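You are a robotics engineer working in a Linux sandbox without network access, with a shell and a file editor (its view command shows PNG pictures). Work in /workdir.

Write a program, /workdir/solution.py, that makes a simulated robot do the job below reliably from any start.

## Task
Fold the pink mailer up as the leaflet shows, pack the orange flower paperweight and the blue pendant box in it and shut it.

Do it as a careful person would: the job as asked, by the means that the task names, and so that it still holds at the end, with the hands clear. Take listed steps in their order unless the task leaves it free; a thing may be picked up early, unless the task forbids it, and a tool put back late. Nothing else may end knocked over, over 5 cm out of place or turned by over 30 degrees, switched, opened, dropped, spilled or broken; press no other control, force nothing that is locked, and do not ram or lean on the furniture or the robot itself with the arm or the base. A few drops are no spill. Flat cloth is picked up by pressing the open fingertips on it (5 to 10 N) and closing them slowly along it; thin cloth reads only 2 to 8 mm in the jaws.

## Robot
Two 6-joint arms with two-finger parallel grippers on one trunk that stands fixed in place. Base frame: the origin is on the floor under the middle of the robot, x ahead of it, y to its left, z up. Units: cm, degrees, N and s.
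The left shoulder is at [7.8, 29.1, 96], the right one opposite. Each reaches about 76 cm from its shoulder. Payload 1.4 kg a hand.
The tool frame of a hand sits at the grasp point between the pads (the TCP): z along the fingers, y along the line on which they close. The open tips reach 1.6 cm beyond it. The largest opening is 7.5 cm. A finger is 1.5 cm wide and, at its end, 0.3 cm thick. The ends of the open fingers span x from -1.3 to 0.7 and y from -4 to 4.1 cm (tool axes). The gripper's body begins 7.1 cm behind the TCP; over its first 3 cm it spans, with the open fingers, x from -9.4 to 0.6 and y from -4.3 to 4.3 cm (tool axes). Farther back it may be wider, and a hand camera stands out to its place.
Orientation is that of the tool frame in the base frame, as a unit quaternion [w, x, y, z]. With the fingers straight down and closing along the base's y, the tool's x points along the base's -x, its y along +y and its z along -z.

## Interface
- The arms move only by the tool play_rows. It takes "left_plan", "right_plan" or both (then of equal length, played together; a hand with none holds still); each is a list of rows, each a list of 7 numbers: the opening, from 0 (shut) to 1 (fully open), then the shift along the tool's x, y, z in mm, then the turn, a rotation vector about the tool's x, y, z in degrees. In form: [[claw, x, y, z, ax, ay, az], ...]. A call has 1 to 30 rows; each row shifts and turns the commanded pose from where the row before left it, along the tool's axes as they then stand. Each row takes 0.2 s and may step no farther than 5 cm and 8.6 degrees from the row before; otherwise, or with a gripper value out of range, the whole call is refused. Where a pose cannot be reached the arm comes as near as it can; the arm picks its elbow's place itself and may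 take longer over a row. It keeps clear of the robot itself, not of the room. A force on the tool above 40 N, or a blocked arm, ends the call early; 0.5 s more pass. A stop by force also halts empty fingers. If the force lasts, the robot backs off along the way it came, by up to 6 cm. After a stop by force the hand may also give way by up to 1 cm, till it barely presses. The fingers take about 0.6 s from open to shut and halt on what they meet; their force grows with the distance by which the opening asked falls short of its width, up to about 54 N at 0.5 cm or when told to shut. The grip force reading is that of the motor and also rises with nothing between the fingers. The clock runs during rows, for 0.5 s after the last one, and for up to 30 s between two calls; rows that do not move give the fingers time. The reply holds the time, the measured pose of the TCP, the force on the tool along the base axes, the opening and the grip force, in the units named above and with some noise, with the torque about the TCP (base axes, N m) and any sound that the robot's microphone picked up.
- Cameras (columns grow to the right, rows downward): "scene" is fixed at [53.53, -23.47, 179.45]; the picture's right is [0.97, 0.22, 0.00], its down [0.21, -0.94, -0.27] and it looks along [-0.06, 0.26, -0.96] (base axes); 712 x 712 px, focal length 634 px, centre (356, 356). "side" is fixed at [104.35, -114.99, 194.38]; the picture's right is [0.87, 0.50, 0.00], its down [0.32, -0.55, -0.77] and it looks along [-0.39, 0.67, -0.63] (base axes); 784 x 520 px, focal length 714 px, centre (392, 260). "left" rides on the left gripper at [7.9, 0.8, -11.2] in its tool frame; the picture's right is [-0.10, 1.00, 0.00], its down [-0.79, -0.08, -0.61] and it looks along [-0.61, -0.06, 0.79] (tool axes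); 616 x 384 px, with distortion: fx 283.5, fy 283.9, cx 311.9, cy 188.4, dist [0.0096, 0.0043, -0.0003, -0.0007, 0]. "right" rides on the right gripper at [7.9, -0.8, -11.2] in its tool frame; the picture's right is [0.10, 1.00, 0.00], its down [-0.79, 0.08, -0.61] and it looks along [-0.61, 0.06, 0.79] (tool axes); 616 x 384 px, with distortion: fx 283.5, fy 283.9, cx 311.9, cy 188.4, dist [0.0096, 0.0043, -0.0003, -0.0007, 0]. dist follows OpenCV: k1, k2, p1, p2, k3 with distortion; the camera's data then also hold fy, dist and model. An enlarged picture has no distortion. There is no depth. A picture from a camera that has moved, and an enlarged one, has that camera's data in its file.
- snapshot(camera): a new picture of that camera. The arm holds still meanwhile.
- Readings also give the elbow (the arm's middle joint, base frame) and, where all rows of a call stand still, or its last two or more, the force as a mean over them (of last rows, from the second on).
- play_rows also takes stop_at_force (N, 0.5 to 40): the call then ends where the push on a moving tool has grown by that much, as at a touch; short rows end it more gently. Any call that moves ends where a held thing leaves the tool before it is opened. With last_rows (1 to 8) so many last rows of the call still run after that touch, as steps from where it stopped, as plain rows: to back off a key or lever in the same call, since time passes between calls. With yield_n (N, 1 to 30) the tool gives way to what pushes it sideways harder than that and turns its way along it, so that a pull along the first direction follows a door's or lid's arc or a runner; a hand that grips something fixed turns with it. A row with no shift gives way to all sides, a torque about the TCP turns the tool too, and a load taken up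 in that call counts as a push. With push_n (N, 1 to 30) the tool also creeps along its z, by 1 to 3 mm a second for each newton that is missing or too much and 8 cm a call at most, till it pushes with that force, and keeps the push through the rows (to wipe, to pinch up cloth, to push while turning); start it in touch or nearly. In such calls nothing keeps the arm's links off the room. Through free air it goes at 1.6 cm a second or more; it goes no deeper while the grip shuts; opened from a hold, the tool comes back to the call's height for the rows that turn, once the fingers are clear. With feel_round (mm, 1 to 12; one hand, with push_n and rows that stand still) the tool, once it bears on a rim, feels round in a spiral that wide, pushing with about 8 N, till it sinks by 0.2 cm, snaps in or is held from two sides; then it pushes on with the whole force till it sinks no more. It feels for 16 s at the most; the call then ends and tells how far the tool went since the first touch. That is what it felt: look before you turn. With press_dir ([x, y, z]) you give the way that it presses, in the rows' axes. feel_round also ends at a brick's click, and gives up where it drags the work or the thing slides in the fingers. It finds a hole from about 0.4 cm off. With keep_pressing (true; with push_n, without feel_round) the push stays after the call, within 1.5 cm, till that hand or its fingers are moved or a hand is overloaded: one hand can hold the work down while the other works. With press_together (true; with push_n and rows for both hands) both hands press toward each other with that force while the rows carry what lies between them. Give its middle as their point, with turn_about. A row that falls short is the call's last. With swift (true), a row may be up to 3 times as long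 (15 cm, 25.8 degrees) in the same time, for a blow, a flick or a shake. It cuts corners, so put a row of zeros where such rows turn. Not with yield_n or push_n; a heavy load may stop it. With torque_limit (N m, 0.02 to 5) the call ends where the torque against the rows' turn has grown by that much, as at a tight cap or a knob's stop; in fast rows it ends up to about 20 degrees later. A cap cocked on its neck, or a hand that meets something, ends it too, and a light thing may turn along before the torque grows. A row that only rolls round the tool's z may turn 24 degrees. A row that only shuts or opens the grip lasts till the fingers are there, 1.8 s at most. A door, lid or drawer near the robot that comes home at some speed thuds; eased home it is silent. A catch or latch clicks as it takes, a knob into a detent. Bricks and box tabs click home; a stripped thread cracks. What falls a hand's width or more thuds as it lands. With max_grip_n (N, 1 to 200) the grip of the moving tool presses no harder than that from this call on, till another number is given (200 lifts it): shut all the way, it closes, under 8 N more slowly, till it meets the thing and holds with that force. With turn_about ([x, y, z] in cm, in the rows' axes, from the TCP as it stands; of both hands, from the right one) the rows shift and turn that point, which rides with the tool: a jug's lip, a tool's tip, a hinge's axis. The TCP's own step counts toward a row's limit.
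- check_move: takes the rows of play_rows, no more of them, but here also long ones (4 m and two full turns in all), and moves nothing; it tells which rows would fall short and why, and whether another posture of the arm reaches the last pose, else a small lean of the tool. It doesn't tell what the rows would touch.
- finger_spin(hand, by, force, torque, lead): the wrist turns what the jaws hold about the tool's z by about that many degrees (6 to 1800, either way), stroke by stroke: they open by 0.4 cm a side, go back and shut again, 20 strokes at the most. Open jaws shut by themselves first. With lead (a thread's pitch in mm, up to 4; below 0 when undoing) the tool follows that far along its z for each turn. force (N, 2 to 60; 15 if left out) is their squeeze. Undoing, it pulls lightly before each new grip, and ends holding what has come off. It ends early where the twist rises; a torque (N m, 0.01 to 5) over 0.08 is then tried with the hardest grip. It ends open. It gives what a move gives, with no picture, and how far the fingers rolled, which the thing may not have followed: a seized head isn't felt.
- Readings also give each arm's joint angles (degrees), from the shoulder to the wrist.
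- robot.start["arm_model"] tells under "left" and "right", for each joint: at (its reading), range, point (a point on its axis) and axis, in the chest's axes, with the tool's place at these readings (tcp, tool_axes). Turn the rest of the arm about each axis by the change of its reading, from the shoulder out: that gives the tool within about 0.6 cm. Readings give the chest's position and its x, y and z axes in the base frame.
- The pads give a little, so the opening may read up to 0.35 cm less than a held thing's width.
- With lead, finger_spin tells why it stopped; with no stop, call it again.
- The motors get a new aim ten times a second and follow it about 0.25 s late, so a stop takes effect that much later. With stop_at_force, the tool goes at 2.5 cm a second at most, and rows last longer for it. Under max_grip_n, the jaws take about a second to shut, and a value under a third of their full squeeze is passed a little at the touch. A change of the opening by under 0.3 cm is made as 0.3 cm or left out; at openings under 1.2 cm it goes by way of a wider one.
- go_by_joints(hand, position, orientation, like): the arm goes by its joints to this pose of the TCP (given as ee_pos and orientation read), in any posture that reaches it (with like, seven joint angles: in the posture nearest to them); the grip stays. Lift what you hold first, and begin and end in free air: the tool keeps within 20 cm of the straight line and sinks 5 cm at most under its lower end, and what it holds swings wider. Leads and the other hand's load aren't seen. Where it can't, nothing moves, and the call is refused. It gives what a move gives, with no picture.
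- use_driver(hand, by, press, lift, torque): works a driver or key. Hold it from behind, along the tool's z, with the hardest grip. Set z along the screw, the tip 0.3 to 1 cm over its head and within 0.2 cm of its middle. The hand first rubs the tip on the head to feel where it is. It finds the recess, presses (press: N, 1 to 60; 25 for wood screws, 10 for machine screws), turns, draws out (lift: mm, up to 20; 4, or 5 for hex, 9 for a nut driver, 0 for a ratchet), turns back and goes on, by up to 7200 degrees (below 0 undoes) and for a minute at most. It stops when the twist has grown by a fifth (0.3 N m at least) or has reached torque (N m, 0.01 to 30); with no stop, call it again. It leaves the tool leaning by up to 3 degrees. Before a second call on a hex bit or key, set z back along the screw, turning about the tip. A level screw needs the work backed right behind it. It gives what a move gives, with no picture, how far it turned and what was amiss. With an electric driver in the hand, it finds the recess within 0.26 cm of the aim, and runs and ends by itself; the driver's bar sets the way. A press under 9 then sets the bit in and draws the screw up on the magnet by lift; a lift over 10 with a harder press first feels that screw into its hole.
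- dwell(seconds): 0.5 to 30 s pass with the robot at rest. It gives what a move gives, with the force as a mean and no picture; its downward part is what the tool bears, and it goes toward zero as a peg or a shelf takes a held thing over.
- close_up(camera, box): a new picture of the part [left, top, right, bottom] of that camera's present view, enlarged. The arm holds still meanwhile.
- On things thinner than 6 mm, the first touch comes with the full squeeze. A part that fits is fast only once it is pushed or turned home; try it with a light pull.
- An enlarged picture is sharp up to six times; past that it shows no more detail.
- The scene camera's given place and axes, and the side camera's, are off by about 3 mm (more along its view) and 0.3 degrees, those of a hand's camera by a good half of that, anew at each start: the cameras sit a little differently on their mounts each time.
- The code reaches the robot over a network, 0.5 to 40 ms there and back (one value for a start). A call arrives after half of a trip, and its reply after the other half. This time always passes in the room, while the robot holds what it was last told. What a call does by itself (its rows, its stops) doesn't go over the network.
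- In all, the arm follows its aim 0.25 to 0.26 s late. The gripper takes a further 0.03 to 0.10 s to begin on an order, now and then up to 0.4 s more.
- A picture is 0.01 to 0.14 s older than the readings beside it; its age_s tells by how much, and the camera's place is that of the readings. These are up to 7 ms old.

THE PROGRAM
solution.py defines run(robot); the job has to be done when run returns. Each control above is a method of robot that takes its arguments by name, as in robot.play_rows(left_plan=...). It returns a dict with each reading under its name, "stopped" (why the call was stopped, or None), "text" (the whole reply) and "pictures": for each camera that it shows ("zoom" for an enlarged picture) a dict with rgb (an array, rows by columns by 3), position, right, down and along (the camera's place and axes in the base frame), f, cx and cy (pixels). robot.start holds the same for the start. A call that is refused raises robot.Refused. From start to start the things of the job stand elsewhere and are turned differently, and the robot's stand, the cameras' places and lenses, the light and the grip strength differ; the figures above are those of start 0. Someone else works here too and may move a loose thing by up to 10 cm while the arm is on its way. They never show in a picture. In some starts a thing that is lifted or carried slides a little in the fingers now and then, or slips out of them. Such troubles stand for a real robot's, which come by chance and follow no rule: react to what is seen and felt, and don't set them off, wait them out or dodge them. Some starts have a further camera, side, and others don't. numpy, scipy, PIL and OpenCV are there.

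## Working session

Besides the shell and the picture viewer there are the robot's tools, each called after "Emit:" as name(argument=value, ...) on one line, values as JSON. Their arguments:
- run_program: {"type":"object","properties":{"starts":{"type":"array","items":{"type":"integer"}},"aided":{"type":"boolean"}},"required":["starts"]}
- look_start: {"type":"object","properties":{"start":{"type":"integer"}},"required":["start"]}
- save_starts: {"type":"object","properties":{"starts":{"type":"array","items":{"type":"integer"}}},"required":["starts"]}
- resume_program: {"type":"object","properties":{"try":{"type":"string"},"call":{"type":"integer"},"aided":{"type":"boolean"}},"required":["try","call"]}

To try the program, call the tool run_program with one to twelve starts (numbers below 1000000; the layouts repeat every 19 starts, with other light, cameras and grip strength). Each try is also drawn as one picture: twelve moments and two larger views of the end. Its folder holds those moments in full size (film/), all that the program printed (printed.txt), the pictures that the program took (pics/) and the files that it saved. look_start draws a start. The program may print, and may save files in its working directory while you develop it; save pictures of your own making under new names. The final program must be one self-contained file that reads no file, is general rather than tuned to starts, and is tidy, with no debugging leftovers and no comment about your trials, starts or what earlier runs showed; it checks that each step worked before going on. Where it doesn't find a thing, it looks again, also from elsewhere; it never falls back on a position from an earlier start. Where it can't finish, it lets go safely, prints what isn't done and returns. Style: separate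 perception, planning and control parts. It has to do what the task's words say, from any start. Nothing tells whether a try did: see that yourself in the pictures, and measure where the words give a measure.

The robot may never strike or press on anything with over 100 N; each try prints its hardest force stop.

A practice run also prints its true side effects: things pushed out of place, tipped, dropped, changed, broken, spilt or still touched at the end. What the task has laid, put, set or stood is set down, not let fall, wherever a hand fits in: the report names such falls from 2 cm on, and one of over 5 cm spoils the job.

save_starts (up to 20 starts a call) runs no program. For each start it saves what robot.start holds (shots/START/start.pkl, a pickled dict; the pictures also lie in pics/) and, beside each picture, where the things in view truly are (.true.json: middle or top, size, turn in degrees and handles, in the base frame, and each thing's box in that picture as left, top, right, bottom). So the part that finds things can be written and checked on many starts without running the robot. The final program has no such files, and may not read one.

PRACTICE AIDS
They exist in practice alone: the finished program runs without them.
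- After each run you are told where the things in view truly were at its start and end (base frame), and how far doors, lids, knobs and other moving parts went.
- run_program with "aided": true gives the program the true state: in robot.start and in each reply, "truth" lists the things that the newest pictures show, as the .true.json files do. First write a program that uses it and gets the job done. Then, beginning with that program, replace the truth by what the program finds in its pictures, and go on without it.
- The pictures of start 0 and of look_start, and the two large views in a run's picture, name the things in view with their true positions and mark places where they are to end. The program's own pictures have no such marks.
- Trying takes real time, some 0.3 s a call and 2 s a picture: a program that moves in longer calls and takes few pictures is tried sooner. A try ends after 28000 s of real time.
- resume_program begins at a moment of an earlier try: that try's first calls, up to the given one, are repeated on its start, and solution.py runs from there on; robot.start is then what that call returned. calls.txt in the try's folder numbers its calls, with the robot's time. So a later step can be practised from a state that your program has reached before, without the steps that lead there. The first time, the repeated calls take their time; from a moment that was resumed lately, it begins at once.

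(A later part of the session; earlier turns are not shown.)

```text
MARK 907  stage 8 t 0 real 3243
STEP shut the lid call 907
  plan left 0
   in_place [-0.02  0.03  0.09] 0.90 61
LOOK [ 41.41  11.21 -80.97] FW=91 BW=91 L=82 TF=85 RFE=96 RBE=88 ROW=91 RWT=80 RIW=100 RLW=72 LFE=88 LBE=91 LOW=90 LWT=80 LIW=100 LLW=64 agree 0.83 cpu 14.3
TRUE [ 41.6  11.1 -81. ] FW=90 BW=91 L=80 TF=98 RFE=89 RBE=89 ROW=90 RWT=82 RIW=98 RLW=92 LFE=90 LBE=90 LOW=90 LWT=80 LIW=99 LLW=92 | err [-0.19  0.11  0.03] TF=-13 RFE=7 RLW=-21 LLW=-28
MARK 937  stage 8 t 0 real 3363
STEP shut the lid call 937
  plan left 0
   in_place [ 0.03  0.02 -0.1 ] 0.83 32
LOOK [ 42.43  11.26 -80.23] FW=90 BW=91 L=90 TF=119 RFE=92 RBE=88 ROW=91 RWT=80 RIW=100 RLW=72 LFE=88 LBE=91 LOW=90 LWT=80 LIW=100 LLW=64 agree 0.96 cpu 14.3
TRUE [ 42.6  11.1 -80. ] FW=89 BW=91 L=91 TF=89 RFE=89 RBE=89 ROW=90 RWT=82 RIW=98 RLW=92 LFE=90 LBE=90 LOW=90 LWT=80 LIW=99 LLW=92 | err [-0.17  0.16 -0.23] TF=31 RLW=-21 LLW=-28
MARK 955  stage 8 t 0 real 3448

start 166: the program ran to its end; ended at 1798 s after 888 calls; force stops 0; side effects: none; picture: runs/110_start166/film.png
truly, at the start (base frame, cm): pink mailer middle [22.6, 9.7, 74.1], turned -50.0 degrees; orange flower paperweight middle [57.6, 11.7, 76.2], turned 161.0 degrees; pink mailer inside top [22.9, 10.0, 74.3], turned -50.0 degrees; blue pendant box middle [54.2, 1.8, 76.1], turned 166.0 degrees; pink mailer left lid wing middle [28.4, 27.0, 74.1], turned to 0.0 degrees (shut 90.0, open 0.0); pink mailer left back ear middle [21.6, 22.9, 74.1], turned to 0.0 degrees (shut 90.0, open 0.0); pink mailer lid middle [34.4, 19.6, 74.1], turned to -0.0 degrees (shut 90.0, open 0.0); pink mailer tuck flap middle [40.0, 24.2, 74.1], turned to -0.0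 degrees (shut 90.0, open 0.0); pink mailer back wall middle [28.6, 14.7, 74.1], turned to -0.0 degrees (shut 90.0, open 0.0); pink mailer left outer wall middle [15.2, 18.6, 74.1], turned to -0.0 degrees (shut 90.0, open 0.0); pink mailer left wall top middle [13.3, 20.9, 74.1], turned to -0.0 degrees (shut 90.0, open 0.0); pink mailer right lid wing middle [40.6, 12.2, 74.1], turned to 0.0 degrees (shut 90.0, open 0.0); pink mailer left inner wall middle [11.5, 23.1, 74.1], turned to 0.0 degrees (shut 90.0, open 0.0); pink mailer right back ear middle [35.3, 6.4, 74.1], turned to 0.0 degrees (shut 90.0, open 0.0); pink mailer left front ear middle [9.8, 13.1, 74.1], turned to -0.0 degrees (shut 90.0, open 0.0); pink mailer front wall middle [16.6, 4.8, 74.1], turned to -0.0 degrees (shut 90.0, open 0.0)
truly, at the end (base frame, cm): pink mailer middle [41.8, 18.2, 74.1], turned -81.0 degrees; orange flower paperweight middle [42.6, 14.4, 75.4], turned -120.0 degrees; pink mailer inside top [42.2, 18.2, 74.3], turned -81.0 degrees; blue pendant box middle [41.2, 21.3, 75.3], turned 101.0 degrees; pink mailer left wall top middle [40.5, 26.6, 79.5], turned to 87.0 degrees (shut 90.0, open 0.0); pink mailer left front ear middle [37.6, 26.2, 76.7], turned to 89.4 degrees (shut 90.0, open 0.0); pink mailer left lid wing middle [40.7, 25.8, 77.3], turned to 91.0 degrees (shut 90.0, open 0.0); pink mailer left outer wall middle [40.5, 26.9, 76.8], turned to 89.5 degrees (shut 90.0, open 0.0); pink mailer left inner wall middle [40.6, 26.2, 76.9], turned to 92.2 degrees (shut 90.0, open 0.0); pink mailer left back ear middle [43.4, 27.0, 76.6], turned to 89.4 degrees (shut 90.0, open 0.0); pink mailer lid middle [41.9, 18.2, 79.3], turned to 91.0 degrees (shut 90.0, open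 0.0); pink mailer front wall middle [36.7, 17.4, 76.8], turned to 89.2 degrees (shut 90.0, open 0.0); pink mailer tuck flap middle [37.0, 17.5, 76.8], turned to 88.5 degrees (shut 90.0, open 0.0); pink mailer back wall middle [46.9, 18.9, 76.8], turned to 91.2 degrees (shut 90.0, open 0.0); pink mailer right wall top middle [43.1, 9.8, 79.5], turned to 80.3 degrees (shut 90.0, open 0.0); pink mailer right lid wing middle [43.0, 10.6, 77.3], turned to 90.8 degrees (shut 90.0, open 0.0)
truly, parts that move: pink mailer left lid wing turns from 90 (shut) to 0 (open) degrees: 0 at the start, 0 to 153.2 on the way, 91 at the end; pink mailer left back ear turns from 90 (shut) to 0 (open) degrees: 0 at the start, 0 to 151.3 on the way, 89.4 at the end; pink mailer lid turns from 90 (shut) to 0 (open) degrees: -0 at the start, -10.3 to 91.3 on the way, 91 at the end; pink mailer tuck flap turns from 90 (shut) to 0 (open) degrees: -0 at the start, -0 to 138.6 on the way, 88.5 at the end; pink mailer back wall turns from 90 (shut) to 0 (open) degrees: -0 at the start, -0.1 to 91.5 on the way, 91.2 at the end; pink mailer left outer wall turns from 90 (shut) to 0 (open) degrees: -0 at the start, -0.5 to 90.6 on the way, 89.5 at the end; pink mailer left wall top turns from 90 (shut) to 0 (open) degrees: -0 at the start, -0 to 96 on the way, 87 at the end; pink mailer right lid wing turns from 90 (shut) to 0 (open) degrees: 0 at the start, -2.2 to 152.3 on the way, 90.8 at the end
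81. ] FW=91 BW=90 L=-1 RFE=90 RBE=89 ROW=90 RWT=80 RIW=99 RLW=63 LFE=89 LBE=89 LOW=90 LWT=82 LIW=98 LLW=91 | err [-0.33 -0.2   0.38] RFE=5
MARK 769  stage 7 t 0 real 2817
STEP fold in the right lid wing call 769
  plan right 16
   in_place [-0.   -0.01  0.05] 0.95 202
LOOK [ 40.48  18.3  -81.74] FW=91 BW=91 L=-1 TF=1 RFE=94 RBE=89 ROW=90 RWT=80 RIW=100 RLW=91 LFE=92 LBE=91 LOW=90 LWT=80 LIW=100 LLW=92 agree 0.95 cpu 1.6
TRUE [ 40.8  18.5 -82. ] FW=90 BW=90 RFE=89 RBE=89 ROW=90 RWT=80 RIW=99 RLW=91 LFE=89 LBE=89 LOW=90 LWT=87 LIW=92 LLW=91 | err [-0.32 -0.2   0.26] RFE=5 LWT=-7 LIW=8
MARK 793  stage 7 t 0 real 2934
STAGE tuck the lid in
STEP bend the tuck flap call 793
  plan right 12
   in_place [ 0.   -0.01 -0.02] 0.93 148
LOOK [ 40.54  18.43 -81.23] FW=91 BW=90 L=-2 TF=58 RFE=94 RBE=89 ROW=90 RWT=80 RIW=100 RLW=92 LFE=92 LBE=91 LOW=90 LWT=80 LIW=100 LLW=91 agree 0.95 cpu 2.7
TRUE [ 40.8  18.6 -81. ] FW=90 BW=89 L=-1 TF=57 RFE=89 RBE=89 ROW=90 RWT=80 RIW=99 RLW=91 LFE=89 LBE=89 LOW=90 LWT=87 LIW=92 LLW=91 | err [-0.26 -0.17 -0.23] RFE=5 LWT=-7 LIW=8
MARK 816  stage 8 t 0 real 3064
STEP fold in the tuck flap call 816
  plan left 2
   in_place [ 0.   -0.01  0.02] 0.94 267
LOOK [ 40.75  18.29 -80.86] FW=91 BW=91 TF=83 RFE=94 RBE=89 ROW=90 RWT=80 RIW=100 RLW=92 LFE=92 LBE=91 LOW=90 LWT=80 LIW=100 LLW=91 agree 0.95 cpu 2.5
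TRUE [ 41.1  18.5 -81. ] FW=90 BW=91 TF=81 RFE=89 RBE=89 ROW=90 RWT=80 RIW=99 RLW=91 LFE=89 LBE=89 LOW=90 LWT=87 LIW=92 LLW=91 | err [-0.35 -0.21  0.14] RFE=5 LWT=-7 LIW=8
MARK 838  stage 8 t 0 real 3123
STEP tip the lid call 838
  plan left 6
   in_place [ 0.01 -0.01 -0.02] 0.95 183
LOOK [ 40.77  17.84 -80.59] FW=91 BW=91 L=31 TF=84 RFE=94 RBE=89 ROW=90 RWT=80 RIW=100 RLW=92 LFE=92 LBE=91 LOW=90 LWT=80 LIW=100 LLW=92 agree 0.96 cpu 6.7
TRUE [ 41.1  18.  -81. ] FW=90 BW=91 L=31 TF=82 RFE=90 RBE=89 ROW=90 RWT=80 RIW=99 RLW=91 LFE=89 LBE=89 LOW=90 LWT=87 LIW=92 LLW=91 | err [-0.33 -0.16  0.41] RFE=5 LWT=-7 LIW=8
MARK 861  stage 8 t 0 real 3198
STEP shut the lid call 861
  plan left 0
   in_place [ 0.   -0.02  0.09] 0.92 75
LOOK [ 41.52  18.02 -81.38] FW=90 BW=91 L=90 TF=85 RFE=94 RBE=89 ROW=90 RWT=80 RIW=100 RLW=69 LFE=92 LBE=91 LOW=90 LWT=80 LIW=100 LLW=67 agree 0.94 cpu 6.5
TRUE [ 41.8  18.2 -81. ] FW=89 BW=91 L=91 TF=88 RFE=89 RBE=89 ROW=90 RWT=80 RIW=99 RLW=91 LFE=89 LBE=89 LOW=90 LWT=87 LIW=92 LLW=91 | err [-0.28 -0.18 -0.38] TF=-3 RFE=5 RLW=-22 LWT=-7 LIW=8 LLW=-24
MARK 888  stage 8 t 0 real 3289
```

```bash
cd /workdir && diff -r src /tmp/src_110 && echo same && diff /tmp/src_109/e_steps.py src/e_steps.py; diff /tmp/src_109/e_order.py src/e_order.py; diff /tmp/src_109/f_skills.py src/f_skills.py; diff /tmp/src_109/g_job.py src/g_job.py
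```

```text
same
326,327c326,330
<     stations = [station(mailer.at(s * u, v, height), 42, mailer) for u, height in ((21.3, 2.7), (21, 0.7), (18.6, 0.7))]
<     for folds, reach, lean in (((12, 8, 36), 2.8, 45), ((32, 8, 38), 2.7, 55), ((55, 8, 36), 2.6, 65), ((78, 7, 33), 2.6, 75), ((90, 10, 45), 2.4, 80), ((90, 12, 58), 2.2, 83)):
---
>     worn = sum(mailer.folds[panel] for panel in side_flap(side)) > 30  # such a crease would give way, unless it is pushed close by
>     stations = [station(mailer.at(s * u, v, height), 42, mailer) for u, height in ((21.3, 2.7), (21, 0.7), (17 if worn else 18.6, 0.7))]
>     stages = ((12, 8, 36), (32, 8, 38), (55, 8, 36), (78, 7, 33), (90, 10, 45), (90, 12, 58))
>     reaches = (1.2, 1, 1, 1, 1.5, 2.2) if worn else (2.8, 2.7, 2.6, 2.6, 2.4, 2.2)
>     for folds, reach, lean in zip(stages, reaches, (45, 55, 65, 75, 80, 83)):
21c21
<     """A free place for the mailer, near a favourite one, at which a step is easy; else the least hard one."""
---
>     """A place with a free way to it, near a favourite one, at which a step is easy for the arms; else the least hard one."""
38a39,41
>             on_the_way = scene.room_for(plan_path(scene, place))
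>             cost += 50 * max(min(on_the_way[0], on_the_way[-1], 0) - on_the_way.min(), 0)
>         if cost < least:
77c80
<         if sum(folds[panel] for panel in side_flap(side)) < RAISED:
---
>         if sum(folds[panel] for panel in side_flap(side)) < RAISED / 2:
165c165,168
<         self.set_jaws(hand, 0, (16, 19, 14)[self.failures % 3])
---
>         for more in (0, 4, 8):  # till the outer fingertip has slid up to the edge
>             self.set_jaws(hand, 0, (16, 19, 14)[self.failures % 3] + more)
>             if self.arms[hand].gap < STRADDLE_GAP - 0.55 - max(np.cross(self.arms[hand].tip - low.tip, Z) @ plan.along - 0.3, 0):
>                 break
56,58c56,57
<         leaflet, known = find_leaflet(view, self.mailer), self.scene.things.get("leaflet")
<         if leaflet and known and np.linalg.norm(leaflet.centre - known.centre) < 15:
<             self.scene.things["leaflet"] = leaflet
---
>         if "leaflet" in self.scene.things:
>             self.scene.things["leaflet"] = find_leaflet(view, self.mailer, self.scene.things["leaflet"])
66c65
<         if leaflet := find_leaflet(view, self.mailer) or self.scene.things.get("leaflet"):
---
>         if leaflet := find_leaflet(view, self.mailer, self.scene.things.get("leaflet")):
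130a130
>             leaflet = leaflet or find_leaflet(view, self.mailer, worst=2.6)
254c254
<             if tries[step.name] == 6:
---
>             if tries[step.name] == 8:
257c257
<             self.attempt(step, tries[step.name] in (2, 4))
---
>             self.attempt(step, tries[step.name] in (2, 4, 6))
```

```bash
cd /workdir && cat src/e_order.py
```

```text
# ============================================================================ planning: what comes next, and where

FLAT_PLACE, TRAY_PLACE, LID_PLACE = (38, 12, -78), (43, 14, -82), (44, 12, -80)  # where the arms reach well
TIPPED = {LID: 34, TUCK: 84}
FRONT_EARS, BACK_EARS = ("left front ear", "right front ear"), ("left back ear", "right back ear")
SHUT = {LID: 91, TUCK: 88, **dict.fromkeys(WINGS, 90)}
SPLAYED = dict.fromkeys(FRONT_EARS, -40)  # by the side flaps, when the front wall is folded far over
RAISED, WELL_RAISED = 10, 21  # the folds from which a fingertip fits under a panel's edge, barely and with ease


class Step:
    """One thing to do to the mailer: its planner, the skill that carries the plan out, and the folds that it should leave."""

    def __init__(self, name, planner, skill, folds, place):
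        self.name, self.planner, self.skill, self.folds, self.place = name, planner, skill, folds, place


def find_place(scene, planner, favourite, elsewhere):
    """A place with a free way to it, near a favourite one, at which a step is easy for the arms; else the least hard one."""
    places = favourite + np.array([(x, y, yaw) for x in range(-14, 9, 2) for y in range(-36, 16, 3) for yaw in range(-48, 49, 8)])
    room = scene.room_for(places)
    rank = np.linalg.norm((places - favourite) * [1, 0.5, 0.35], axis=1) + beyond(-room, -4, 1.2) + np.where(room < 0.6, np.inf, 0)
    rank[stride(places, scene.mailer.place) < 5 * elsewhere] = np.inf
    best, least, chance = scene.mailer.place, np.inf, np.random.default_rng(0)
    for count in range(130):
        if least < (EASY + min(count, 10) if count < 50 else FAIR):
            break
        if count % 65 < 25 and np.isfinite(rank.min()):
            place = places[rank.argmin()]
            rank += 8 * np.exp(-(stride(places, place) / 4.5) ** 2)
            rank[(places == place).all(1)] = np.inf
        else:
            nearby = best + chance.normal(0, [1.5, 2, 7], (40, 3))
            place = nearby[np.minimum(scene.room_for(nearby), 0.4).argmax()]
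        cost = planner(scene.having(scene.mailer.put(place))).cost + 50 * max(-scene.room_for(place), 0)
        if cost < least:
            on_the_way = scene.room_for(plan_path(scene, place))
            cost += 50 * max(min(on_the_way[0], on_the_way[-1], 0) - on_the_way.min(), 0)
        if cost < least:
            best, least = place, cost
    return best


def lift_step(panel, roll):
    return Step(f"raise the edge of the {panel}", lambda scene: plan_lift_edge(scene, panel, roll), "lift_edge", {panel: 16}, FLAT_PLACE)


def front_wall_step(folds, tries):
    name, lift = "fold up the front wall", lift_step(FRONT, 42)
    if folds[FRONT] < (WELL_RAISED if tries[lift.name] < min(2 + tries[name], 5) else RAISED):
        return lift
    if folds[FRONT] < 83:
        return Step(name, lambda scene: plan_front_wall(scene, 157 + 3 * min(tries[name], 2)), "sweep", {FRONT: 92, **SPLAYED}, FLAT_PLACE)
    return None


def plan_back_ear_lift(scene):
    """Raises the edge of that ear by which the back wall is easier to fold up."""
    plans = []
    for ear in BACK_EARS:
        plans.append(plan_lift_edge(scene, ear, 36))
        plans[-1].cost = max(plans[-1].cost, plan_back_wall(scene.having(scene.mailer.folded({ear: 16})), ear).cost)
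    return cheapest(plans)


def back_wall_step(folds, tries, enough=38):
    name, ears = "fold up the back wall", [ear for ear in BACK_EARS if folds[ear] < 55]
    if folds[BACK] > (enough if tries[name] < 3 else 28) or not ears:
        return None
    ear = max(ears, key=folds.get)
    if folds[ear] < RAISED and folds[BACK] < 14:
        return Step("raise the edge of a back ear", plan_back_ear_lift, "lift_edge", dict.fromkeys(BACK_EARS, 8), FLAT_PLACE)
    return Step(name, lambda scene: plan_back_wall(scene, ear), "turn_by_ear", {BACK: 44, ear: 27}, FLAT_PLACE)


def ear_step(folds, tries):
    for side in SIDE:
        if sum(folds[panel] for panel in side_flap(side)) < RAISED / 2:
            return lift_step(side + " inner wall", 40)
    if tries["fold up the back wall"] < 2 and (step := back_wall_step(folds, tries, 30)):
        return step
    for ear in FRONT_EARS + BACK_EARS[::-1]:
        if folds[ear] < 76:
            name = "fold in the " + ear
            return Step(name, lambda scene: plan_ear(scene, ear, 152 + 4 * min(tries[name], 2)), "sweep", {ear: 89}, TRAY_PLACE)
    return None


def roll_step(name, side):
    return Step(name, lambda scene: plan_side(scene, side), "fold_side", {BACK: 90, **dict(zip(side_flap(side), ROLLED))}, TRAY_PLACE)


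def side_step(folds, tries, locked):
    for side in ("right", "left"):
        if sum(folds[panel] for panel in side_flap(side)) < RAISED:
            return lift_step(side + " inner wall", 40)
        if not is_rolled(folds, side):
            return roll_step(f"roll in the {side} side", side)
    for side in ("right", "left"):
        name = f"seat the {side} side's tab"
        if side not in locked and tries[name] < 3:
            return roll_step(name, side)
    return None


def wing_step(folds, tries, enough=80):
    for wing in WINGS:
        name = "fold in the " + wing
        if folds[wing] < 45:
            return Step("bend the " + wing, lambda scene: plan_turn_wing(scene, wing, 108), "turn_flap", {wing: 62}, LID_PLACE)
        if folds[wing] < (enough if tries[name] < 3 else 70):
            return Step(name, lambda scene: plan_squeeze_wing(scene, wing), "squeeze_flap", {wing: 90}, LID_PLACE)
    return None


def plan_tip_lid(scene):
    """The mailer is hard to move once its lid is tipped, so its place has to do for shutting too."""
    plan = plan_squeeze_tuck_flap(scene, 62)
    plan.cost = max(plan.cost, plan_shut(scene.having(scene.mailer.folded(TIPPED))).cost)
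    return plan


def tuck_flap_step(folds):
    wings = {wing: folds[wing] for wing in WINGS}
    if folds[TUCK] < 35:
        return Step("bend the tuck flap", lambda scene: plan_turn_tuck_flap(scene, 104), "turn_flap", {TUCK: 55, **wings}, LID_PLACE)
    if folds[TUCK] < 66:
        return Step("fold in the tuck flap", plan_squeeze_tuck_flap, "squeeze_flap", {TUCK: 78, **wings}, LID_PLACE)
    return Step("tip the lid", plan_tip_lid, "squeeze_flap", {**TIPPED, **wings}, LID_PLACE)


def lid_step(folds, tries):
    if folds[LID] < 20:
        return wing_step(folds, tries, 78) or tuck_flap_step(folds)
    if folds[LID] < 60 and folds[TUCK] < 70 and tries["tip the lid again"] <= tries["shut the lid"]:
        return Step("tip the lid again", plan_tip_lid, "squeeze_flap", {**TIPPED, LID: max(folds[LID], TIPPED[LID])}, None)
    if folds[LID] < 83:
        return Step("shut the lid", plan_shut, "shut_lid", SHUT, None)
    for flap in (TUCK, *WINGS):
        if folds[flap] < (60 if flap == TUCK else 35):
            raise Stuck(f"the {flap} sticks out")
    name, slope = "press the lid home", 180 - folds[BACK] - folds[LID]
    return Step(name, plan_shut, "shut_lid", SHUT, None) if slope > (-0.5 if tries[name] < 3 else 2) else None
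```

```bash
cd /workdir; cat src/g_job.py
```

```text
# ============================================================================ the job

SWINGS = (-25, 30)  # outward and inward


class Job:
    """Looks, chooses the next step, has it done, and looks again."""

    def __init__(self, robot):
        self.hands = Hands(robot)
        self.eyes, self.scene = self.hands.eyes, None
        self.board, self.items, self.packed = None, {}, False

    @property
    def mailer(self):
        return self.scene.mailer

    def stages(self):
        return [
            ("find the things", self.get_ready),
            ("free the blank", self.free_blank),
            ("fold up the front wall", lambda: self.work_through(front_wall_step)),
            ("fold up the back wall", lambda: self.work_through(back_wall_step)),
            ("fold in the ears", lambda: self.work_through(ear_step)),
            ("roll in the sides", lambda: self.work_through(lambda folds, tries: side_step(folds, tries, self.hands.locked))),
            ("pack the paperweight and the pendant box", self.pack),
            ("fold in the lid's wings", lambda: self.work_through(wing_step)),
            ("tuck the lid in", lambda: self.work_through(lid_step)),
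        ]

    # ---------------------------------------------------------------- looking

    def level(self, point):
        """The height of what would carry an item at a place."""
        on_board = self.board and self.board.block().distance(np.r_[point[:2], TABLE]) < 0.3
        return TABLE + (BOARD_HEIGHT if on_board else CARD if self.in_tray(point) else 0)

    def in_tray(self, point):
        return (np.abs((point - self.mailer.origin) @ self.mailer.axes)[:2] < [WALL_U, HALF_DEPTH]).all()

    def spot(self, view, name):
        rim = np.array([self.mailer.at(u, v, 5.3) for u, v in product((-7.7, 7.7), (-4.9, 4.9))])
        return find_item(view, name, self.level, rim)

    def note_item(self, item):
        if item and (not self.scene.table or self.scene.table.distance(item.foot) < 0):
            self.items[item.name] = item
            self.scene.things[item.name] = item.block()
            return item
        return None

    def note_loose_things(self, view):
        """Takes in whatever a view from above shows of the leaflet, the board and the items."""
        if "leaflet" in self.scene.things:
            self.scene.things["leaflet"] = find_leaflet(view, self.mailer, self.scene.things["leaflet"])
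        self.board = find_board(view, self.board)
        if self.board:
            self.scene.things["board"] = self.board.block()
        for name in SEATS:
            self.note_item(self.spot(view, name))

    def note_furniture(self, view):
        if leaflet := find_leaflet(view, self.mailer, self.scene.things.get("leaflet")):
            corner, axes = find_table(view, leaflet, self.mailer.origin)
            self.scene.things.update(leaflet=leaflet, wall=Block((-TABLE_WIDTH - 30, -10, 0), (-TABLE_WIDTH, 80, 120), corner, axes))
            self.scene.table = Block((-TABLE_WIDTH, 0, -99), (0, 60, 99), corner, axes)

    def swing_arms(self, angle):
        """Swings the resting arms about their shoulders, those that have room for it."""
        if angle == 0:
            return self.hands.rest(self.scene)
        posture = REST + [angle, 0, 0, 0, 0, 0]
        for hand in SIDE:
            room = self.scene.clearance(arm_balls(hand, posture, FULL_GAP), other=self.hands.arms[OTHER[hand]].balls())
            if room > 2 and (self.scene.table or angle > 0):
                with suppress(Stuck):
                    self.hands.travel(self.scene, hand, Pose(*forward(hand, posture), FULL_GAP))

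    def views_from_above(self):
        """Views of the whole table, with the arms at rest and then swung either way."""
        for angle in (0, *SWINGS):
            self.swing_arms(angle)
            yield self.eyes.view("scene")

    def views_from_aside(self):
        """Views from the resting hands, tilted up to see the back of the table, and set right by the mailer in them."""
        for hand, tilt in product(("right", "left"), (-22, -8)):
            self.hands.rest(self.scene)
            tip, R = forward(hand, REST)
            with suppress(Stuck):
                self.hands.travel(self.scene, hand, Pose(tip, R @ turn(Y, tilt), FULL_GAP))
            yield aimed(self.eyes.view(hand), self.mailer, 3, (5, 4, 3, 2, 1))

    def views_of(self, points):
        """Ever more views of some places, and then of the whole table."""
        for point in points:
            yield self.eyes.view("scene", point, 16)
            for hand in SIDE:
                plan = plan_viewpoint(self.scene, hand, point, 30)
                if plan.cost < FAIR:
                    with suppress(Stuck):
                        self.hands.travel(self.scene, hand, plan.poses[0])
                    view = self.eyes.view(hand)
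                    self.hands.rest(self.scene)
                    yield view
        yield from self.views_from_above()

    def locate(self, name, near=None):
        """Looks for an item, near a place, on the board and in the mailer, till it is seen."""
        points = [near, self.board and self.board.foot, self.mailer.origin]
        for view in self.views_of(point for point in points if point is not None):
            if self.note_item(self.spot(view, name)):
                self.hands.rest(self.scene)
                return self.items[name]
        self.hands.rest(self.scene)
        raise Stuck(f"the {name} isn't to be seen")

    def survey(self):
        """Finds everything from above, or else from aside."""
        for view in self.views_from_above():
            self.scene.mailer = fit_place(view, search_mailer(view, self.mailer, range(-180, 180, 4)))
            self.note_furniture(view)
            self.note_loose_things(view)
            if self.scene.table and self.board and len(self.items) == len(SEATS) and agreement(view, self.mailer, 0.5)[0] > 0.4:
                return
        if not self.scene.table:
            leaflet = next(filter(None, (find_leaflet(aside, self.mailer) for aside in self.views_from_aside())), None)
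            leaflet = leaflet or find_leaflet(view, self.mailer, worst=2.6)
            if not leaflet:
                raise Stuck("the table and the leaflet aren't to be seen")
            self.scene.things["leaflet"] = leaflet
            self.note_furniture(view)

    def calibrate(self):
        """Looks at the flat blank with each hand's camera in several postures, and learns where the hands truly are."""
        for _ in range(3):
            self.hands.rest(self.scene)
            self.scene.mailer = self.find_mailer(self.eyes.view_of(self.mailer))[0]
            shots = [("scene", self.eyes.as_given("scene", self.mailer.at(0, 6), 27))]
            for hand in SIDE:
                for pose in plan_tour(self.scene, hand):
                    with suppress(Stuck):
                        self.hands.travel(self.scene, hand, pose)
                        self.hands.wait(0.5)
                        shots.append((hand, self.eyes.as_given(hand)))
                self.hands.rest(self.scene)
            if self.eyes.in_place(self.mailer) and np.median(self.eyes.calibrate(self.mailer, shots)) > 0.6:
                self.scene.misreadings = {hand: arm.misreading for hand, arm in self.hands.arms.items()}
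                return
        raise Stuck("the hands' cameras don't agree on where the mailer lies")

    def get_ready(self):
        self.scene = Scene(Mailer((40, 0), -90), {})
        self.survey()
        self.calibrate()
        for name in SEATS.keys() - self.items.keys():
            with suppress(Stuck):
                self.locate(name)
        self.look()

    def find_mailer(self, view, other_folds=()):
        """The mailer, folded as thought or else in another way, as a view from above shows it; and that view, or a new one if it has moved."""
        shapes = [self.mailer, self.mailer.folded(dict(other_folds))][:1 + bool(other_folds)]
        likeness = lambda pair: agreement(pair[1], pair[0])[0]
        best = max(((fit_place(view, shape), view) for shape in shapes), key=likeness)
        if likeness(best) > 0.6:
            return best
        whole = self.eyes.view("scene")
        found = [fit_place(whole, search_mailer(whole, shape, range(-100, 101, 4), 17)) for shape in shapes]
        views = [self.eyes.view_of(mailer) for mailer in found]
        return max(best, *((fit_place(again, mailer), again) for mailer, again in zip(found, views)), key=likeness)

    def see_mailer(self, doubtful, swing):
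        """How the mailer lies and is folded, seen with the resting arms swung by an angle; None if the views don't bear that out."""
        self.swing_arms(swing)
        mailer, above = self.find_mailer(self.eyes.view_of(self.mailer), doubtful)
        self.hands.rest(self.scene)
        others = [self.eyes.view_of(mailer, hand) for hand in SIDE]
        for angle in SWINGS:
            if any(all(is_covered(view, mailer, panel) for view in (above, *others[2:])) for panel in doubtful):
                self.swing_arms(angle)
                others.append(self.eyes.view_of(mailer))
        self.hands.rest(self.scene)
        mailer = fit_mailer(above, others, mailer, doubtful)
        return mailer if agreement(above, mailer)[0] > 0.3 else None

    def look(self, doubtful=()):
        """Takes the arms out of the way and sees how the mailer lies and is folded, and where the items are.

        doubtful gives the panels that have been worked on, with the folds that they have if not those thought.
        """
        self.hands.rest(self.scene)
        mailer = next(filter(None, (self.see_mailer(doubtful, swing) for swing in (0, *SWINGS))), None)
        if not mailer:
            raise Stuck("the mailer isn't to be seen lying on its base")
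        for side in self.hands.locked:  # its inner folds are better known than they are seen
            if mailer.folds[side + " outer wall"] > 75:
                mailer = mailer.folded(dict(zip(side_flap(side)[1:], ROLLED[1:])))
        self.scene.mailer = mailer
        if not self.packed:
            self.note_loose_things(self.eyes.view("scene"))

    # ---------------------------------------------------------------- folding

    def free_blank(self):
        """Slides the blank from under the leaflet's stand, if that rests on it."""
        for _ in range(4):
            if self.scene.things["leaflet"].distance(rim_points(self.mailer, slice(None))[0] + 0.5 * Z).min() > 0.3:
                return
            self.attempt(Step("pull the blank from under the leaflet", plan_pull_out, "pull_out", {}, None))

    def move_mailer(self, goal):
        """Takes the mailer toward a place, leg by leg, as long as that gets it nearer."""
        setbacks = 0
        while (left := stride(self.mailer.place, goal)) > 2 and setbacks < 3:
            plan = plan_move(self.scene, goal)
            if plan.cost > RISKY:
                return
            (self.hands.drag if plan.hold_poses else self.hands.shift)(self.scene, plan)
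            self.scene.mailer = self.mailer.put(plan.end)
            self.look()
            setbacks += stride(self.mailer.place, goal) > left - 1

    def make_room(self, planner, favourite, elsewhere=False):
        """A plan for a step, for which the mailer is first moved if it has to be, or if the step keeps failing where it is."""
        plan = planner(self.scene)
        for again in (False, True):
            if favourite is not None and (plan.cost > (FAIR if again else EASY) or elsewhere and not again):
                self.move_mailer(find_place(self.scene, planner, favourite, elsewhere and not again))
                plan = planner(self.scene)
        if plan.cost > RISKY:
            raise Stuck("the arms can't get at it")
        return plan

    def attempt(self, step, elsewhere=False):
        try:
            plan = self.make_room(step.planner, step.place, elsewhere)
            getattr(self.hands, step.skill)(self.scene, plan)
        except Stuck as trouble:
            print(f"Trying to {step.name}: {trouble}")
            self.hands.release(self.scene)
            self.look(step.folds)
        else:
            before = {panel: self.mailer.folds[panel] for panel in step.folds}
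            self.scene.mailer = self.mailer.folded(step.folds)
            self.look(before)

    def work_through(self, next_step):
        """Takes steps, each chosen by the folds as they are seen, till none is left."""
        tries = Counter()
        while step := next_step(self.mailer.folds, tries):
            if tries[step.name] == 8:
                raise Stuck(f"failed to {step.name}")
            self.hands.failures = tries[step.name]
            self.attempt(step, tries[step.name] in (2, 4, 6))
            tries[step.name] += 1

    # ---------------------------------------------------------------- packing

    def is_packed(self, item):
        return all(self.in_tray(corner) for corner in item.corners())

    def next_carry(self, loose):
        """The plan that brings an item into the tray, or first to a place from which that is easier."""
        def planner(scene):
            plan = cheapest(plan_packing(scene, item) for item in loose)
            return plan if plan.cost < EASY else cheapest([plan, plan_parking(scene, plan.item)])

        return self.make_room(planner, TRAY_PLACE)

    def pack(self):
        """Carries the items into the tray till both are seen lying in it."""
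        places = {name: self.items[name].foot if name in self.items else None for name in SEATS}
        self.hands.failures = 0
        for _ in range(12):
            items = [self.locate(name, place) for name, place in places.items()]
            places = {item.name: item.foot for item in items}
            loose = [item for item in items if not self.is_packed(item)]
            if not loose:
                self.packed = True
                for name in SEATS:
                    del self.scene.things[name]
                return
            try:
                plan = self.next_carry(loose)
                self.hands.carry(self.scene, plan, self.spot)
                places[plan.item.name] = plan.foot
                del self.scene.things[plan.item.name]
                self.hands.failures = 0
            except Stuck as trouble:
                print(f"Trying to pack: {trouble}")
                self.hands.failures += 1
                self.hands.release(self.scene)
            self.look()
        raise Stuck("failed to pack " + " and ".join(item.name for item in loose))


def run(robot):
    job = Job(robot)
    stages = job.stages()
    for done, (_, stage) in enumerate(stages):
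        try:
            stage()
        except Stuck as trouble:
            job.hands.release(job.scene)
            job.hands.rest(job.scene)
            print(f"Stopped: {trouble}. Not done: " + "; ".join(name for name, _ in stages[done:]) + ".")
            return
    print("The mailer is folded, packed and shut" + ("." if job.hands.clicks > 1 else ", but a side's tab wasn't heard to click home."))
```

```bash
cd /workdir && sed -n 140,185p src/f_skills.py; python3 tools/brief.py 110_start150 | cut -c1-220 | sed -n 1,80p | grep -n -i "side\|inner" | head -30
```

```text
        while at < last - 1 and stalls < 6:
            aim = min(at + lead, last)
            way = unit(path[at].load[:3])
            self.work(hand, [path[aim].but(load=push * way + aside)], step=1.3, swing=6)
            now = at + np.linalg.norm(tips[at:aim + 8] - arm.tip, axis=1).argmin()
            off, tangent = tips[now] - arm.tip, unit(tips[min(now + 2, last)] - tips[max(now - 2, 0)])
            aside = 0.7 * aside + 0.5 * np.linalg.solve(arm.compliance() + 0.08 * np.eye(3), off - tangent * (off @ tangent))
            aside /= max(np.linalg.norm(aside) / 2.5, 1)
            push = np.clip(push + 2.2 * (0.8 - min((now - at) / (aim - at), 1.3)), 0, max(np.linalg.norm(path[now].load), 6 + stalls))
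            stalls = 0 if now > at + 1 else stalls + 1
            at = now

    def lift_edge(self, scene, plan):
        hand, low = plan.hand, plan.poses[1]
        down = -STRADDLE_PRESS * Z

        def rolled(angle, share=1.0):
            T = turn(plan.along, angle)
            tip = plan.foot + T @ (low.tip - plan.foot)
            return Pose(tip, T @ low.R, 0, np.r_[down, share * np.cross(plan.foot - tip, down)])

        self.approach(scene, hand, plan.poses[0])
        self.move(hand, [low.but(0.4 * Z), low.but(0.4 * Z)], step=1)
        self.trim(hand)
        self.move(hand, [low.but(load=-4 * Z), low.but(load=down)], step=1)
        for more in (0, 4, 8):  # till the outer fingertip has slid up to the edge
            self.set_jaws(hand, 0, (16, 19, 14)[self.failures % 3] + more)
            if self.arms[hand].gap < STRADDLE_GAP - 0.55 - max(np.cross(self.arms[hand].tip - low.tip, Z) @ plan.along - 0.3, 0):
                break
        self.move(hand, [rolled(0, share) for share in (0.3, 0.6, 0.8, 1)] + [rolled(angle) for angle in np.arange(2.5, plan.roll + 2.6, 2.5)])
        self.wait(3)
        last, gap = self.arms[hand].aim, min(self.arms[hand].gap + 0.7, FULL_GAP)
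        easing = [last.but(gap=gap + share * (FULL_GAP - gap), load=(1 - share) * last.load) for share in (0, 0, 0.15, 0.3, 0.45, 0.6, 0.8, 1)]
        self.move(hand, [*easing, plan.poses[-1].but(gap=FULL_GAP)], step=1.5, max_grip_n=200)

    def sweep(self, scene, plan):
        """Folds a panel well past its place and holds it there, so that it springs back to its place."""
        hand, entry = plan.hand, len(plan.poses) - len(plan.angles)
        self.take_hold(scene, plan)
        self.travel(scene, hand, plan.poses[0])
        self.trim(hand, 0.3, 1)
        if self.slide_in(hand, plan.poses[1:entry], 2 * plan.force + 2) > 1.6:
            raise Stuck(f"the fingertips didn't get behind the {plan.panel}")
        self.push_along(hand, plan.poses[entry - 1:], plan.pushes[:1] + plan.pushes, plan.force)
        self.wait(10)
        reached = np.argmin([np.linalg.norm(pose.tip - self.arms[hand].tip) for pose in plan.poses[entry:]])
10:lift left inner wall @217 [l8] => 34.5,11.3,-80 LIW=23 #232
11:?STRESSlift left inner wall @232 [l8] => 34.5,11.8,-79 LIW=36 LWT=40 ERR [0.29, 0.26, -0.14] LWT-41 LIW+39 #249
12:lift right inner wall @249 [r4] => 34.5,12.0,-80 RIW=17 ERR [0.28, 0.28, 0.77] LWT-41 LIW+38 #264
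13:?STRESSlift right inner wall @264 [r4] => 34.6,11.9,-80 RIW=33 ERR [0.24, 0.28, -0.15] LWT-41 LIW+38 #279
20:roll in the right side @436 [r23] <484 ['stopped in row 2 (right hand): the held thing left the tool; the commanded pose is now the measured one'> <502 ['heard: click']> => 41.2,14.8,-87 BW=87 RIW=100 LFE=91 ROW=90 RWT=7
21:roll in the left side @515 mv [ 43 14 -82] (shift0.1) => 42.5,13.8,-82  ERR [0.25, 0.28, 0.11] LWT-39 LIW+38 #529
23:roll in the left side @614 [l22] => 42.5,13.7,-81 LBE=84 ERR [0.26, 0.31, 0.19] LWT-19 LIW+18 #699
24:roll in the left side @699 mv [ 43 8 -82] (shift0.1) => 42.5,7.8,-82  ERR [0.27, 0.29, 0.19] LWT-19 LIW+18 #712
26:roll in the left side @798 [l19] => 42.7,8.0,-82  ERR [0.21, 0.35, 0.55] LWT-23 LIW+21 #884
27:roll in the left side @884 mv [ 43 14 -82] (shift0.1) => 42.5,13.7,-82  ERR [0.2, 0.33, -0.14] LWT-23 LIW+21 #896
29:roll in the left side @979 [l22] => 42.2,14.3,-80 BW=90 LFE=76 LBE=92 ERR [0.2, 0.33, -0.25] LWT+22 LIW-20 #1067
30:roll in the left side @1067 mv [ 40.81 24.96 -63.83] (shift0.1) => 40.0,24.9,-64  ERR [0.21, 0.25, 0.33] LWT+21 LIW-21 #1080
32:roll in the left side @1148 mv [ 41 20 -74] (shift0.1) => 40.6,19.6,-74 #1161
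34: !!STUCK failed to roll in the left side
```

```bash
cd /workdir && cat tools/lifts.py; python3 tools/lifts.py '1[01][0-9]_*' 2>&1 | tail -150 | cut -c1-150 | awk 'NR<=8'; python3 tools/lifts.py '1[01][0-9]_*' > /tmp/lifts.txt 2>&1; wc -l /tmp/lifts.txt
```

```text
import glob,re,numpy as np,sys
sys.path.insert(0,'/workdir/tools')
from log import records
def folds(l): return {k:int(v) for k,v in re.findall(r'(\w+)=(-?\d+)',l.split('|')[0])}
def lifts(pat):
  out=[]
  for f in sorted(glob.glob(f'/workdir/runs/{pat}_*/printed.txt')):
    run=f.split('/')[3]; L=open(f).read().split('\n'); R=records(run)
    marks=[(int(L[i+2].split()[1]),folds(L[i+1])) for i,l in enumerate(L) if l.startswith('LOOK') and L[i+1].startswith('TRUE') and L[i+2].startswith('MARK')]
    for i,r in enumerate(R):
        if r['chain'][-2:]==['lift_edge','set_jaws'] and R[i+1]['chain'][-1]!='set_jaws':
            h='left' if 'left_plan' in r['kw'] else 'right'
            try: b=[m for m in marks if m[0]<r['n']][-1]; a=[m for m in marks if m[0]>r['n']][0]
            except IndexError: continue
            p=r['place']; c,s=np.cos(np.radians(p[2])),np.sin(np.radians(p[2])); A=np.array([[c,-s,0],[s,c,0],[0,0,1]]); o=np.r_[p[:2],74]
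            x=[q['arms'][h] for q in R[i-1:i+3]]
            t=(x[1]['tip']-o)@A
            kind='F' if t[1]<-4 else 'S' if abs(t[1])<4 else 'E'
            k='FW' if kind=='F' else 'LR'[int(t[0]>0)]+('IW' if kind=='S' else 'BE')
            out_=np.array([0,-1,0]) if kind=='F' else np.array([np.sign(t[0]),0,0]); edge=dict(F=10.37,S=19.88,E=13.22)[kind]
            y=x[1]['R'][:,1]@A; y*=np.sign(y@out_)
            out.append(dict(run=run[:3]+':'+run[9:],n=r['n'],kind=h[0]+kind,before=b[1].get(k,0),after=a[1].get(k,0),e=t@out_+x[1]['gap']/2-edge,e0=((x[0]['tip']-o)@A)@out_+x[0]['gap']/2-edge,gap=x[1]['gap'],tilt=np.degrees(np.arcsin(y[2])),grip=r['kw'].get('max_grip_n'),f=x[1]['force'][2],lean=np.degrees(np.arcsin(x[1]['R'][2,0])),g2=x[2]['gap']))
  return out
if __name__=='__main__':
    for l in lifts(sys.argv[1]):
        if l['after']<14: print(*[f'{k}={v:.2f}' if isinstance(v,float) else f'{k}={v}' for k,v in l.items()])
0 /tmp/lifts.txt
```

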